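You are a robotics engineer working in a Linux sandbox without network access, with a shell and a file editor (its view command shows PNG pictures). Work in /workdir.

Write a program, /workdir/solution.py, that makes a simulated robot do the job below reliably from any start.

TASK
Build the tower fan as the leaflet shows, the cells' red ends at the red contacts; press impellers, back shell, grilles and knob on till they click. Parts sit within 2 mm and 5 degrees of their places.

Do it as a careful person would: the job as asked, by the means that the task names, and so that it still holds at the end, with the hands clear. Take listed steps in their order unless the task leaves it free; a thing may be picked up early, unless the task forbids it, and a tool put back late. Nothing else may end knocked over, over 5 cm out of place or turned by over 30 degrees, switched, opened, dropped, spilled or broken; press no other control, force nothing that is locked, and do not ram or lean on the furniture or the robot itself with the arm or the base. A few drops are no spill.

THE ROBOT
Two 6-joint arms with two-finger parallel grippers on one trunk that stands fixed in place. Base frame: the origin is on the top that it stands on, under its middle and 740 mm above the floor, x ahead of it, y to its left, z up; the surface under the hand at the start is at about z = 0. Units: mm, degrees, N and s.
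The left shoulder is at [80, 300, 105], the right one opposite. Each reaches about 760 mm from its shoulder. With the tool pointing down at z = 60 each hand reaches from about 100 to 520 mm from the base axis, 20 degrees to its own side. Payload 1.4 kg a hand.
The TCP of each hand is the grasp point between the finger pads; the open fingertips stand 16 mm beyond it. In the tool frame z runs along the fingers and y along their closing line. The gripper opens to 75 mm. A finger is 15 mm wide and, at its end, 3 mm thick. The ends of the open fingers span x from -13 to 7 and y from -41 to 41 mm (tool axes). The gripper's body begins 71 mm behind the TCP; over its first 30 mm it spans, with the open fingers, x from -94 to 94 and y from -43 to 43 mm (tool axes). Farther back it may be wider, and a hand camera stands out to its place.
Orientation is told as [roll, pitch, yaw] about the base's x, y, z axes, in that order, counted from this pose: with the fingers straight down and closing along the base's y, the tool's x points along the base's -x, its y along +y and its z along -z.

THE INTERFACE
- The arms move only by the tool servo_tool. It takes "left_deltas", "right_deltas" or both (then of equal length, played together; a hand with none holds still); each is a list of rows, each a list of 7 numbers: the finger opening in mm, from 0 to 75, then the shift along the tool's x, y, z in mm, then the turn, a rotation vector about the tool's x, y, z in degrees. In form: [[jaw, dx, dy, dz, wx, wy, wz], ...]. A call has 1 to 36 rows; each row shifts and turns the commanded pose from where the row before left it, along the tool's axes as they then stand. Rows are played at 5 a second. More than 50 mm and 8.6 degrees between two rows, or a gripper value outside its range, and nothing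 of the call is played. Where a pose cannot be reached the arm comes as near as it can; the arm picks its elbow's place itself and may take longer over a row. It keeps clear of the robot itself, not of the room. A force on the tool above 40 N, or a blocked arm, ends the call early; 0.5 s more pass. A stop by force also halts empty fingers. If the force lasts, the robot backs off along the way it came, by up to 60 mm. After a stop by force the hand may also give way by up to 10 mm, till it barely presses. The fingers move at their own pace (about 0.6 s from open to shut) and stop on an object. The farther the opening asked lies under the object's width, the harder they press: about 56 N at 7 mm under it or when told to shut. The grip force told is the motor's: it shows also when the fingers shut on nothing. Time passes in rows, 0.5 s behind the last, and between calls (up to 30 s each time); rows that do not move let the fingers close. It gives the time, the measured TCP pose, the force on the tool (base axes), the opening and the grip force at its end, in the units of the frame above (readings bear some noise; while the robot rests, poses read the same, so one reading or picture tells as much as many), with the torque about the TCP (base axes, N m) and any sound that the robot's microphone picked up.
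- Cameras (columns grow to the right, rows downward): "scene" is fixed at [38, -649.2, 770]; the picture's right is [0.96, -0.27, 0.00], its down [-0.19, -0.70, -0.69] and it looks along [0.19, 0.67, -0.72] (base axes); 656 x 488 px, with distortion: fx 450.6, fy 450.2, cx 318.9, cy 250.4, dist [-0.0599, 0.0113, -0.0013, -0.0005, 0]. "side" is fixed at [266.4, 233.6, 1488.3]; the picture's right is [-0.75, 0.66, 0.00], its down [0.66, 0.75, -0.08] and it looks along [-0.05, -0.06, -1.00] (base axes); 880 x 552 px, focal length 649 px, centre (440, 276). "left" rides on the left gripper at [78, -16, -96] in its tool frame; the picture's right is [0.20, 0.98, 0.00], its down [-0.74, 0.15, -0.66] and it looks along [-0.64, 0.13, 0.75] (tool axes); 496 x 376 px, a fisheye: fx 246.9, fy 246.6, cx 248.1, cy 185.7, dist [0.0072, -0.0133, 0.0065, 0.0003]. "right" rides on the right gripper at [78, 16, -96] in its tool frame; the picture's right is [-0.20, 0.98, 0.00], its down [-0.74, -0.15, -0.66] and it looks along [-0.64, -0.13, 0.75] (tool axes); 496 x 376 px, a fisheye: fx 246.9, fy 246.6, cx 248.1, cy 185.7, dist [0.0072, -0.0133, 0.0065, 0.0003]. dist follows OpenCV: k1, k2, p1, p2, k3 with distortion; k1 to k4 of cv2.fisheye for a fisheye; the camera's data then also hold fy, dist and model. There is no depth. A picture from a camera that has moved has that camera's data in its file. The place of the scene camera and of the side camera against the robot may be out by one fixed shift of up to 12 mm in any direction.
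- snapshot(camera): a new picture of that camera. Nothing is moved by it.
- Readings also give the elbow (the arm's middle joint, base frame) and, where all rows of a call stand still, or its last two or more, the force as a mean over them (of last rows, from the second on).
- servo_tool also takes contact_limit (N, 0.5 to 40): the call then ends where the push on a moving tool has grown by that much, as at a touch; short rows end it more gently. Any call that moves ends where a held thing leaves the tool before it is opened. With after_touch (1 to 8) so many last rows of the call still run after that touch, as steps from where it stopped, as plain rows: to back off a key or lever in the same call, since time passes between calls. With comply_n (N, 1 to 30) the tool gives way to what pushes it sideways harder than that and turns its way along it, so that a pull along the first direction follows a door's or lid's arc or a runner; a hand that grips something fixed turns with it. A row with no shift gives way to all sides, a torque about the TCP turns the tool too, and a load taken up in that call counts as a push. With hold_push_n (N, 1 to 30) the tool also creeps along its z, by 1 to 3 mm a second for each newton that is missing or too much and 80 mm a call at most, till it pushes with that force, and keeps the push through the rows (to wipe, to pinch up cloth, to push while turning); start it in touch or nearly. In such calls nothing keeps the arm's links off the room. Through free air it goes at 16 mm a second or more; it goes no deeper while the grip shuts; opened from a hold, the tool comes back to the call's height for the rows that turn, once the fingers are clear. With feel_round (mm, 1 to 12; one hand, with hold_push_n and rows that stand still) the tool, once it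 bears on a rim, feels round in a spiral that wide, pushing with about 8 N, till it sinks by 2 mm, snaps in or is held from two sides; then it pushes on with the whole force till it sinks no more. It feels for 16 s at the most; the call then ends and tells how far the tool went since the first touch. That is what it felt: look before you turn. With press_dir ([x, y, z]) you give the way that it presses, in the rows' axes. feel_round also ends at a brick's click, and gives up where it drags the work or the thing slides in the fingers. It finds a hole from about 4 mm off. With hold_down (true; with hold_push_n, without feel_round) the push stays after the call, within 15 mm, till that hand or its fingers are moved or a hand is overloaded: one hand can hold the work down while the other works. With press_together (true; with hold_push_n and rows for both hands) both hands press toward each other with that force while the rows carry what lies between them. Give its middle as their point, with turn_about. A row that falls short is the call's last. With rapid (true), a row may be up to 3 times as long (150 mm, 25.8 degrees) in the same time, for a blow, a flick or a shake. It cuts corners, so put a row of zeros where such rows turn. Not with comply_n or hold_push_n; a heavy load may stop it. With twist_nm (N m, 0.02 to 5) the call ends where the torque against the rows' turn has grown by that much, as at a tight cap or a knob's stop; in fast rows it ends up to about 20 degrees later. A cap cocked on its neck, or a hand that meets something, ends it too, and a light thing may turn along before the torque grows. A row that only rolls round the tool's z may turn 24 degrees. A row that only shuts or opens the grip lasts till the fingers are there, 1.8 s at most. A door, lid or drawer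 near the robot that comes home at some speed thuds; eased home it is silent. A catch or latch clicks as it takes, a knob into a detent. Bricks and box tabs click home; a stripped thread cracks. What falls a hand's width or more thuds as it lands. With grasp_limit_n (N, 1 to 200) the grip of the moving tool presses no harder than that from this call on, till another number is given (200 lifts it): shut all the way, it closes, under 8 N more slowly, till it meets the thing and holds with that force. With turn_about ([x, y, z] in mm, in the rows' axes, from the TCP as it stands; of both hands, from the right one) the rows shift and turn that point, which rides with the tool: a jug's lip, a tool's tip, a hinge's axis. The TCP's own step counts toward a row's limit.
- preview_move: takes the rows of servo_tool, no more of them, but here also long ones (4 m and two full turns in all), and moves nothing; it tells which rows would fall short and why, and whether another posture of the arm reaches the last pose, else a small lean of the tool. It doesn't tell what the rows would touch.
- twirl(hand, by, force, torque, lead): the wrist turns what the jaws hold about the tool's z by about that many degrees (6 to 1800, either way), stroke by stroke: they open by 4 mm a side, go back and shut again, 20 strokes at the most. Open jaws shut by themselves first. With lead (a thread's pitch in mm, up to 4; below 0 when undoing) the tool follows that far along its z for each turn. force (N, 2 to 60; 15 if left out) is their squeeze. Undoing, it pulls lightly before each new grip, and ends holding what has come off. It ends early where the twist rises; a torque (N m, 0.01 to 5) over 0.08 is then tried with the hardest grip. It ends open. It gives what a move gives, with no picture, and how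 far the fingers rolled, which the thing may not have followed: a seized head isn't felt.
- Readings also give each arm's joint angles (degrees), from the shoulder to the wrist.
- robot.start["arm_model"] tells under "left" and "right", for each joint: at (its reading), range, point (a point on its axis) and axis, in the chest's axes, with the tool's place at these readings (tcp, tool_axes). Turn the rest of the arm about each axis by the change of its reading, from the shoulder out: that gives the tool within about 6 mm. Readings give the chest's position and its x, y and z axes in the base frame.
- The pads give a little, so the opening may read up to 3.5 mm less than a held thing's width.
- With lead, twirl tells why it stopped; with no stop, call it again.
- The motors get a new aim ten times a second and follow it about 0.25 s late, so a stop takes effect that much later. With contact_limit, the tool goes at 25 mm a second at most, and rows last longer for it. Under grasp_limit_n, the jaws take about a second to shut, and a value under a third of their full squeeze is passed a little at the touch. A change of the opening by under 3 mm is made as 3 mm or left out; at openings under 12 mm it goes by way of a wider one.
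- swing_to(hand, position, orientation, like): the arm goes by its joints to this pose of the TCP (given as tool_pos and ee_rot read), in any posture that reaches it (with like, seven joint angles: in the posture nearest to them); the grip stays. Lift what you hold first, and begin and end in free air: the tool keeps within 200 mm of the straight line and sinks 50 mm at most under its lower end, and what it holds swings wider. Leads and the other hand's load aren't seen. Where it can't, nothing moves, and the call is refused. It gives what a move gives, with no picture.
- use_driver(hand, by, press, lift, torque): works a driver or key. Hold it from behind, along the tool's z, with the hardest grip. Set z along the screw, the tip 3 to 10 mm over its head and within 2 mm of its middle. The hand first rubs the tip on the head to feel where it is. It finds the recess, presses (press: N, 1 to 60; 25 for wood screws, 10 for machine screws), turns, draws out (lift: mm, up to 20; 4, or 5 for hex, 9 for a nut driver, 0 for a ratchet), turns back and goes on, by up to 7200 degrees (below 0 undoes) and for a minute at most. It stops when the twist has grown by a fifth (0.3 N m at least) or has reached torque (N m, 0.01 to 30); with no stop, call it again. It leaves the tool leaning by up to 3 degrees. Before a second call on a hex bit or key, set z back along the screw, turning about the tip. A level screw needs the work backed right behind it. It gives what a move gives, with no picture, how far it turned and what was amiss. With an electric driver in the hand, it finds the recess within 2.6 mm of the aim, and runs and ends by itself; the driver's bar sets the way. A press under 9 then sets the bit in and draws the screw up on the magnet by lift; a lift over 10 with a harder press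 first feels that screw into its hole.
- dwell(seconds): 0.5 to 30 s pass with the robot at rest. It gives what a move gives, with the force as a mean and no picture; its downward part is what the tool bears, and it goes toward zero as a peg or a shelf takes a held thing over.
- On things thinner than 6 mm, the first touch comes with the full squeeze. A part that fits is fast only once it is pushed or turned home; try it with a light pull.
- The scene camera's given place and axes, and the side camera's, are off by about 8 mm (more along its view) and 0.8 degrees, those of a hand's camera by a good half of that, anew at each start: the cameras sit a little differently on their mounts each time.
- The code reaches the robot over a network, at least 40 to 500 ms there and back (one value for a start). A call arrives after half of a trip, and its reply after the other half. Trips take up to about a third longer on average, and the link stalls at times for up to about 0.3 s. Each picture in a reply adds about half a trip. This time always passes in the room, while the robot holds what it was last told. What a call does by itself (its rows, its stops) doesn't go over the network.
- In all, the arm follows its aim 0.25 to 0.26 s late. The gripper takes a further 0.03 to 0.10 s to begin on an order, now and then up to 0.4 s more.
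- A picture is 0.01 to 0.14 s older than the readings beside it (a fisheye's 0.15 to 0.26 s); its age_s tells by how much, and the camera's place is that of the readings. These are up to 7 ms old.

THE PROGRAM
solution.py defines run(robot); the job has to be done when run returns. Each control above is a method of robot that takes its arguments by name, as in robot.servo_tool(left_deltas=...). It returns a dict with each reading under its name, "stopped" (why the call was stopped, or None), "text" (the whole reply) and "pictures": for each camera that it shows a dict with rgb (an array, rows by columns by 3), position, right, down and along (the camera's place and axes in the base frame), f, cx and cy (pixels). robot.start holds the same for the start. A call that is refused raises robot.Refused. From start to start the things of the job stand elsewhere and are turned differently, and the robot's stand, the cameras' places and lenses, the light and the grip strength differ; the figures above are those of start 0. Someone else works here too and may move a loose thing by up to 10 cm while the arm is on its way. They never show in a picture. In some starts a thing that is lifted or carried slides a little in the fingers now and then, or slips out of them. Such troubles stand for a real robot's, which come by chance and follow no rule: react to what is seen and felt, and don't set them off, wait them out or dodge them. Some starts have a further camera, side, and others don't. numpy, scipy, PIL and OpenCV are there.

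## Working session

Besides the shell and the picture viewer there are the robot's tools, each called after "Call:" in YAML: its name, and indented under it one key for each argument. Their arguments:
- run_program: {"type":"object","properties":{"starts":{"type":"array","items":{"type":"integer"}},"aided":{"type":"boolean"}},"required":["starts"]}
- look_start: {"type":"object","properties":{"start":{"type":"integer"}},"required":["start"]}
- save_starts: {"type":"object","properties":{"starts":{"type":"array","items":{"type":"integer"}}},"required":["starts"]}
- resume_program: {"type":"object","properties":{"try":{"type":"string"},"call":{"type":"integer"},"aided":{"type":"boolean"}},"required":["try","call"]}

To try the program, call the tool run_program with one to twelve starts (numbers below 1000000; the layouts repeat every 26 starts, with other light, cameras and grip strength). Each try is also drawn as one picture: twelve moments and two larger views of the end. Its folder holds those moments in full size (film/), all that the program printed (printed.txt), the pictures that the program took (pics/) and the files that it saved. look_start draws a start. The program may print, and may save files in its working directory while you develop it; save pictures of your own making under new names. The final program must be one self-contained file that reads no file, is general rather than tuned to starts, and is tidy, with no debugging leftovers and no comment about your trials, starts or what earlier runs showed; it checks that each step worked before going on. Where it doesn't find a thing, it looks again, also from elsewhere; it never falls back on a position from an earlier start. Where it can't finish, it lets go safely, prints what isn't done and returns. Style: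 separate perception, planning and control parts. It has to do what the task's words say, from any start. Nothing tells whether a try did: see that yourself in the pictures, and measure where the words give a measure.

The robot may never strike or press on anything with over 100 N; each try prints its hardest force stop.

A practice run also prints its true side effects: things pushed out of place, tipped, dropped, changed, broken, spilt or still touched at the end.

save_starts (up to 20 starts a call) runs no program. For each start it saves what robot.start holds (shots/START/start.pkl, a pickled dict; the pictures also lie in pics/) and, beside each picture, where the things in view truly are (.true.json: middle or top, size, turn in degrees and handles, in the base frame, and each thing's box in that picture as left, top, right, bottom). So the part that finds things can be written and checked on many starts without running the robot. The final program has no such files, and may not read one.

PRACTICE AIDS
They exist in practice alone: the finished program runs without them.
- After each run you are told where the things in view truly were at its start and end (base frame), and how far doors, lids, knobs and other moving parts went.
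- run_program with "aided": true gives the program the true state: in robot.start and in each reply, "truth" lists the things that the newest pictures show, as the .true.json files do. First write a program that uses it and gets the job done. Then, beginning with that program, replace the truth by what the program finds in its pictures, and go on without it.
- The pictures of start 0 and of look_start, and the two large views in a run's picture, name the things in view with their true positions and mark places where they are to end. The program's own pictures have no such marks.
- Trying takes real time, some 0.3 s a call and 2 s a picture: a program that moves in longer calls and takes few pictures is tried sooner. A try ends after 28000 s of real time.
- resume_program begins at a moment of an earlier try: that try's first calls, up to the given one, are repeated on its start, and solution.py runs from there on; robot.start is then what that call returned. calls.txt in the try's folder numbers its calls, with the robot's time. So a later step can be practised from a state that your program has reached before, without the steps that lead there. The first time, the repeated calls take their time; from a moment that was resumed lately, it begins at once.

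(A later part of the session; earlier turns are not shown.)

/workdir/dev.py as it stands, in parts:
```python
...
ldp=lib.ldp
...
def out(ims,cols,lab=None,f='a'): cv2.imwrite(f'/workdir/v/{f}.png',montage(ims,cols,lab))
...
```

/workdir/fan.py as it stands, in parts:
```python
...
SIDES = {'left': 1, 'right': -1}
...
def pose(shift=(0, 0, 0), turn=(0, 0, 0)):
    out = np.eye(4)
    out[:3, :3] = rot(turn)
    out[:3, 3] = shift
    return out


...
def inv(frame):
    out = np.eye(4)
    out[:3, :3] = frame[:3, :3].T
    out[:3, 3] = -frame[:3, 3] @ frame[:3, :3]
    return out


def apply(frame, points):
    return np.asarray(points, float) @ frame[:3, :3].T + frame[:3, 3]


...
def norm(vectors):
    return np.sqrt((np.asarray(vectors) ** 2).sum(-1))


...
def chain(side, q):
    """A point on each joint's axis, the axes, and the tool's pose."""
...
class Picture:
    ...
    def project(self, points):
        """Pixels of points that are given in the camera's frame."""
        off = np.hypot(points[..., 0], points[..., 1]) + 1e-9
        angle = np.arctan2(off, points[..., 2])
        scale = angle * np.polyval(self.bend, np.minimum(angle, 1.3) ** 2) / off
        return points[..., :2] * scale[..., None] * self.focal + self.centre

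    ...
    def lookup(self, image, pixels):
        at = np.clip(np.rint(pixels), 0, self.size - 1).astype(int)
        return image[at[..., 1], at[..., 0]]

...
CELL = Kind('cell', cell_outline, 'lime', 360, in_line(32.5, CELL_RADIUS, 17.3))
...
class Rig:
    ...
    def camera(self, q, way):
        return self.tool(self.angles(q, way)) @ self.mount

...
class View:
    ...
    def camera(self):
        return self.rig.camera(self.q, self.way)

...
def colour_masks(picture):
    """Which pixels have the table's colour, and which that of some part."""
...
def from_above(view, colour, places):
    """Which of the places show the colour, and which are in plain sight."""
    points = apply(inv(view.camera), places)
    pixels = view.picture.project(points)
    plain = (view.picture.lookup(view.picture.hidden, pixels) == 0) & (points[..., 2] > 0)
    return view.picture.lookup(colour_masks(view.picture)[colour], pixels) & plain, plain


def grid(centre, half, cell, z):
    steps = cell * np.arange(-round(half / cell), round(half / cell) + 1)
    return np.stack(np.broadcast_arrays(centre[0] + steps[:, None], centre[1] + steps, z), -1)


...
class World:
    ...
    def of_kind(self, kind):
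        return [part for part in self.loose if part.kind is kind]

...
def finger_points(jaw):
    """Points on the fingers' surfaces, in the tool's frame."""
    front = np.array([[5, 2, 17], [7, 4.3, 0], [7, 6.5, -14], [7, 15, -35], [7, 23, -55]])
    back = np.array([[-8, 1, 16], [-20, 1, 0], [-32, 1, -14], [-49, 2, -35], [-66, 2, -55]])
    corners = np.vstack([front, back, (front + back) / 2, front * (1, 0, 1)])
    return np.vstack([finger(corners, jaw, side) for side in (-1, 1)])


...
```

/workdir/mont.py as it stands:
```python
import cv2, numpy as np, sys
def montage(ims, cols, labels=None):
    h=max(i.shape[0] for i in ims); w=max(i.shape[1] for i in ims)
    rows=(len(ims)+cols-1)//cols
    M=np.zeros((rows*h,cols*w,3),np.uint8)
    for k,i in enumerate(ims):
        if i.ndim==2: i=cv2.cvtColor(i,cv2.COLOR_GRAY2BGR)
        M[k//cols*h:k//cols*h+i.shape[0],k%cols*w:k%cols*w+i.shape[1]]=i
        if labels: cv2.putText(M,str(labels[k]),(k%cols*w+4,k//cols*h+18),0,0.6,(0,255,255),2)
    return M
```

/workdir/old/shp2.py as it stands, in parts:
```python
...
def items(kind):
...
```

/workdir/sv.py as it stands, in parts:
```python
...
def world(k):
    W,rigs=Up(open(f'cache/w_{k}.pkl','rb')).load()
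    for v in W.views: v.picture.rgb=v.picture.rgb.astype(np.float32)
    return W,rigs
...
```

View /workdir/v/a.png

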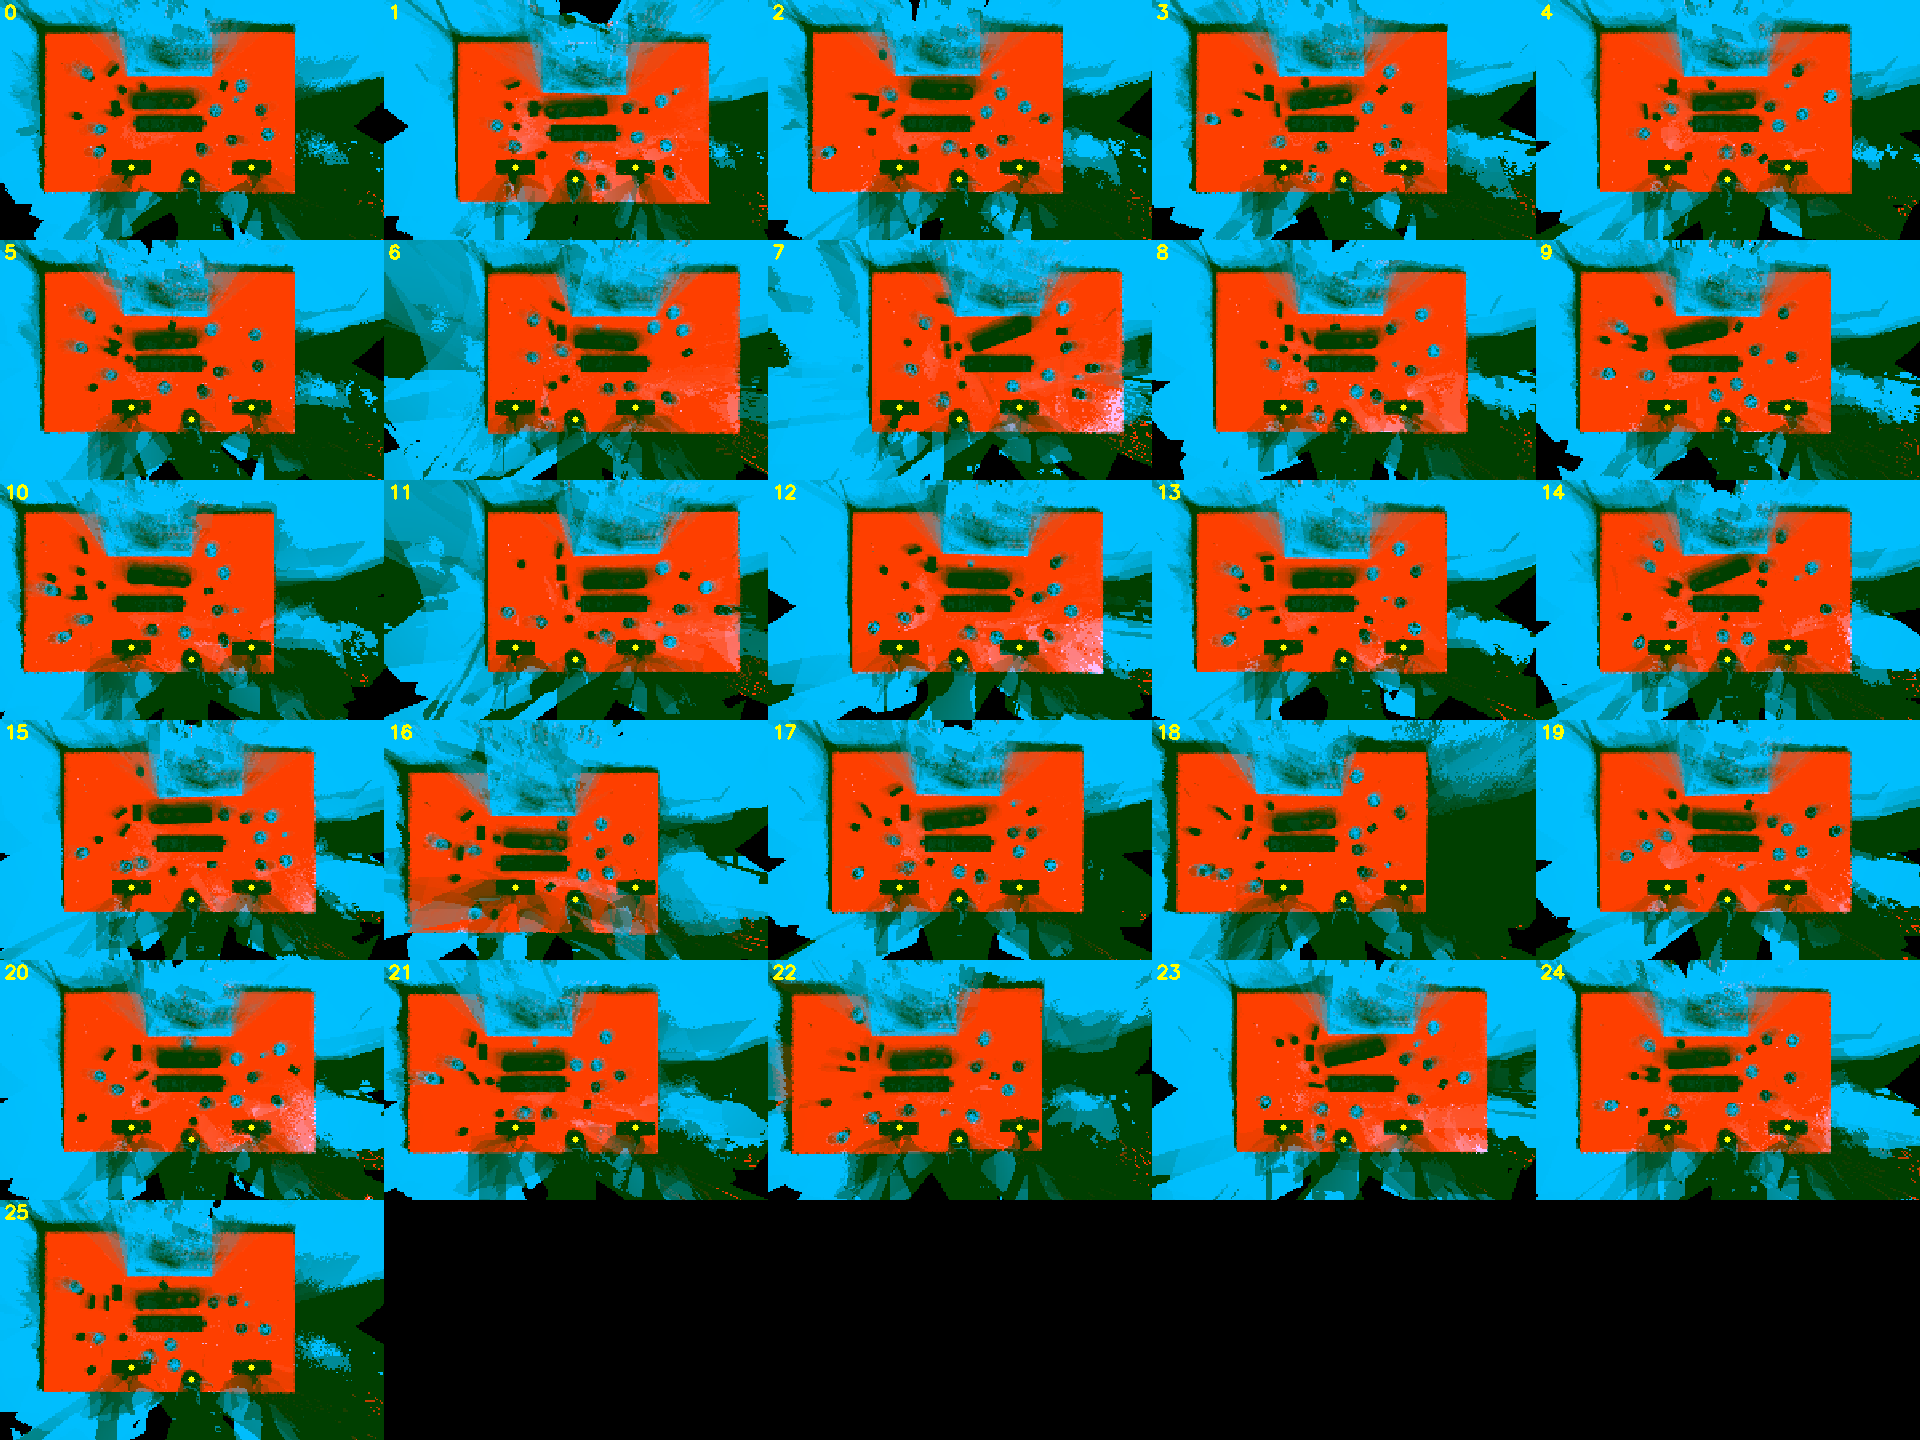

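```bash
cd /workdir && export OMP_NUM_THREADS=1 && cat > t.py <<'E'
from dev import *
from scipy.optimize import least_squares
B=ldp('probe_b.pkl')
def seg(P,a,b):
    t=np.clip((P-a)@(b-a)/((b-a)@(b-a)),0,1); return norm(P-a-t[:,None]*(b-a))
def box(P,c,h): d=abs(P-c)-h; return norm(np.maximum(d,0))+np.minimum(d.max(1),0)
D=[]
for r,rows in B:
    side=SIDES[r['h']]; Q=r['Q']
    if 'other' in r['text']: continue
    if rows is None: D.append((side,chain(side,Q[-1]),r['jaw'],0,Q[-1])); continue
    f=[x for x in rows if x>9 and x-1 not in rows]
    if not f or 8 in rows: continue
    D.append((side,chain(side,Q[f[0]-2]),r['jaw'],1,Q[f[0]-2]))
N='ba bb bh rs ru rb rp rf hf cx cy cz cr px0 px1 py pz r6 o5 r5 rbr hbr m'.split()
x0=np.array([36,100,60,40,30,35,22,50,45, 84,18,-103,16, -94,8,44,-100,32,62,35,30,100,8.])
def dists(x,d):
    p=dict(zip(N,x)); side,(pts,axes,tool),jaw,_,_=d; base,sh,el,kn,wr,_=pts; o=axes[4]*side
    G={'fing':(apply(tool,finger_points(jaw)),0),'plate':(apply(tool,[(x,y,z) for x in np.linspace(p['px0'],p['px1'],5) for y in np.linspace(-1,1,5)*p['py'] for z in(-71,p['pz'])]),0),
     'cam':(apply(tool,[(p['cx'],-p['cy']*side,p['cz'])]),p['cr']),'j6':(apply(tool,[(-44,0,z) for z in(-110,-135,-166)]),p['r6']),'j5':(np.array([wr+o*p['o5']]),p['r5']),'kn':(np.array([kn]),40)}
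    P=np.vstack([g[0] for g in G.values()]); r=np.concatenate([[g[1]]*len(g[0]) for g in G.values()]); nm=sum([[k]*len(g[0]) for k,g in G.items()],[])
    E={'pole':seg(P,np.array([0,0,80.]),np.array([-164,0,547.]))-p['rp'],'foot':np.maximum(norm(P[:,:2])-p['rf'],P[:,2]-p['hf']),'brk':np.maximum(norm(P[:,:2])-p['rbr'],P[:,2]-p['hbr']),
       'box':box(P,base*(1,1,0),np.array([p['ba'],p['bb'],p['bh']])),'base':seg(P,base-(0,0,105),base)-p['rb'],'sh':norm(P-sh)-p['rs'],'upper':seg(P,sh,el)-p['ru']}
    k=min(E,key=lambda k:(E[k]-r).min()); return (E[k]-r).min()-p['m'],(nm[(E[k]-r).argmin()],k)
def res(x):
    v=np.array([dists(x,d)[0] for d in D]); on=np.array([d[3] for d in D])
    return np.r_[np.where(on,v,np.minimum(v,0))/3,(x-x0)/12]
s=least_squares(res,x0,loss='soft_l1',diff_step=.02,max_nfev=14); print(dict(zip(N,s.x.round().tolist())))
from collections import defaultdict
S=defaultdict(list)
for d in D:
    v,k=dists(s.x,d)
    if d[3]: S[k].append(v)
for k,v in sorted(S.items()): print(k,len(v),np.percentile(v,[0,10,50,90,100]).round())
E
time python3 t.py; grep -h "^MOTOR" runs/013_start1/notes.txt runs/013_start6/notes.txt
```

```text
{'ba': 52.0, 'bb': 124.0, 'bh': 70.0, 'rs': 64.0, 'ru': 56.0, 'rb': 35.0, 'rp': 35.0, 'rf': 67.0, 'hf': 68.0, 'cx': 85.0, 'cy': 17.0, 'cz': -112.0, 'cr': 13.0, 'px0': -98.0, 'px1': -3.0, 'py': 39.0, 'pz': -130.0, 'r6': 32.0, 'o5': 75.0, 'r5': 24.0, 'rbr': 45.0, 'hbr': 127.0, 'm': -11.0}
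('cam', 'box') 7 [-1. -1. -1.  2.  4.]
('cam', 'brk') 22 [-10.  -9.   0.   4.   5.]
('cam', 'foot') 2 [0. 0. 0. 0. 0.]
('cam', 'pole') 18 [-6. -4.  1.  4.  7.]
('cam', 'sh') 51 [-6. -3.  0.  2.  6.]
('cam', 'upper') 12 [-8. -6.  0.  7.  8.]
('fing', 'box') 79 [-9. -5.  0.  5. 11.]
('fing', 'brk') 26 [-6. -4.  1.  6. 12.]
('fing', 'foot') 66 [-5. -3. -0.  7. 15.]
('fing', 'pole') 2 [-2. -2. -2. -1. -1.]
('fing', 'sh') 51 [-8. -6.  2.  9. 23.]
('j5', 'pole') 36 [-7. -5. -0.  5. 12.]
('kn', 'pole') 4 [-5. -5. -4. -3. -2.]
('plate', 'brk') 50 [-9. -5. -0.  6. 14.]
('plate', 'pole') 42 [-8. -4. -0.  7. 21.]
('plate', 'sh') 34 [-7. -4.  1.  6. 21.]
MOTOR L [269.1 388.2 0.0] -> seat [-0.5 0.0] yaw 15 0 lean 0 roll 0 ease 41 ck 45 t 130
MOTOR L [173.3 303.2 0.0] -> seat [61.5 0.0] yaw 45 135 lean 0 roll 0 ease 37 ck 76 t 182
MOTOR R [120.9 -30.7 0.0] -> seat [123.5 0.0] yaw 75 180 lean 0 roll 0 ease 41 ck 102 t 223
MOTOR R [332.9 61.9 0.0] -> seat [-0.5 0.0] yaw 330 180 lean 0 roll 0 ease 39 ck 44 t 125
MOTOR L [307.1 213.7 0.0] -> table [116.0 -80.0] yaw 345 285 lean 0 roll 0 ease 82 ck 82 t 180
MOTOR R [117.1 -79.5 0.0] -> seat [61.5 0.0] yaw 135 180 lean 0 roll 0 ease 41 ck 104 t 219
MOTOR L [489.1 211.6 0.0] -> table [116.0 -80.0] yaw 240 285 lean 0 roll 0 ease 80 ck 133 t 262
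MOTOR R [115.5 -80.4 0.0] -> seat [123.5 0.0] yaw 30 0 lean 0 roll 0 ease 40 ck 154 t 302
real	3m13.841s
user	2m41.943s
sys	0m0.405s
```

```bash
cd /workdir && export OMP_NUM_THREADS=1
cat > t.py <<'E'
from sv import *
ims=[]
for k in (2,5,7,13,19,24,22,9):
    W,rigs=world(k)
    c=np.mean([p.pose[:3,3] for p in W.of_kind(CELL)],0); G=grid(c,150,2,6)
    acc=np.zeros((*G.shape[:2],3)); seen=np.zeros(G.shape[:2]); dark=seen.copy()
    for view in W.views:
        weight=np.minimum(1,300/norm(G-view.camera[:3,3]))**3
        t,p=from_above(view,'table',G); px=view.picture.project(apply(inv(view.camera),G)); rgb=view.picture.lookup(view.picture.rgb,px)
        tab=np.median(view.picture.rgb[colour_masks(view.picture)['table']],0)
        acc+=(weight*p)[...,None]*rgb; seen+=weight*p; dark+=weight*p*(np.log((rgb[...,1]+8)/(tab[1]+8))<-.3)
    im=(acc/seen[...,None])[::-1,::-1,::-1]*1.4; d=(dark/seen)[::-1,::-1]
    ims+= [cv2.resize(np.clip(im,0,255).astype(np.uint8),None,fx=2.4,fy=2.4),cv2.resize(np.repeat((d*255).astype(np.uint8)[...,None],3,2),None,fx=2.4,fy=2.4)]
out(ims,4)
E
python3 t.py
```

```text
(no output)
```

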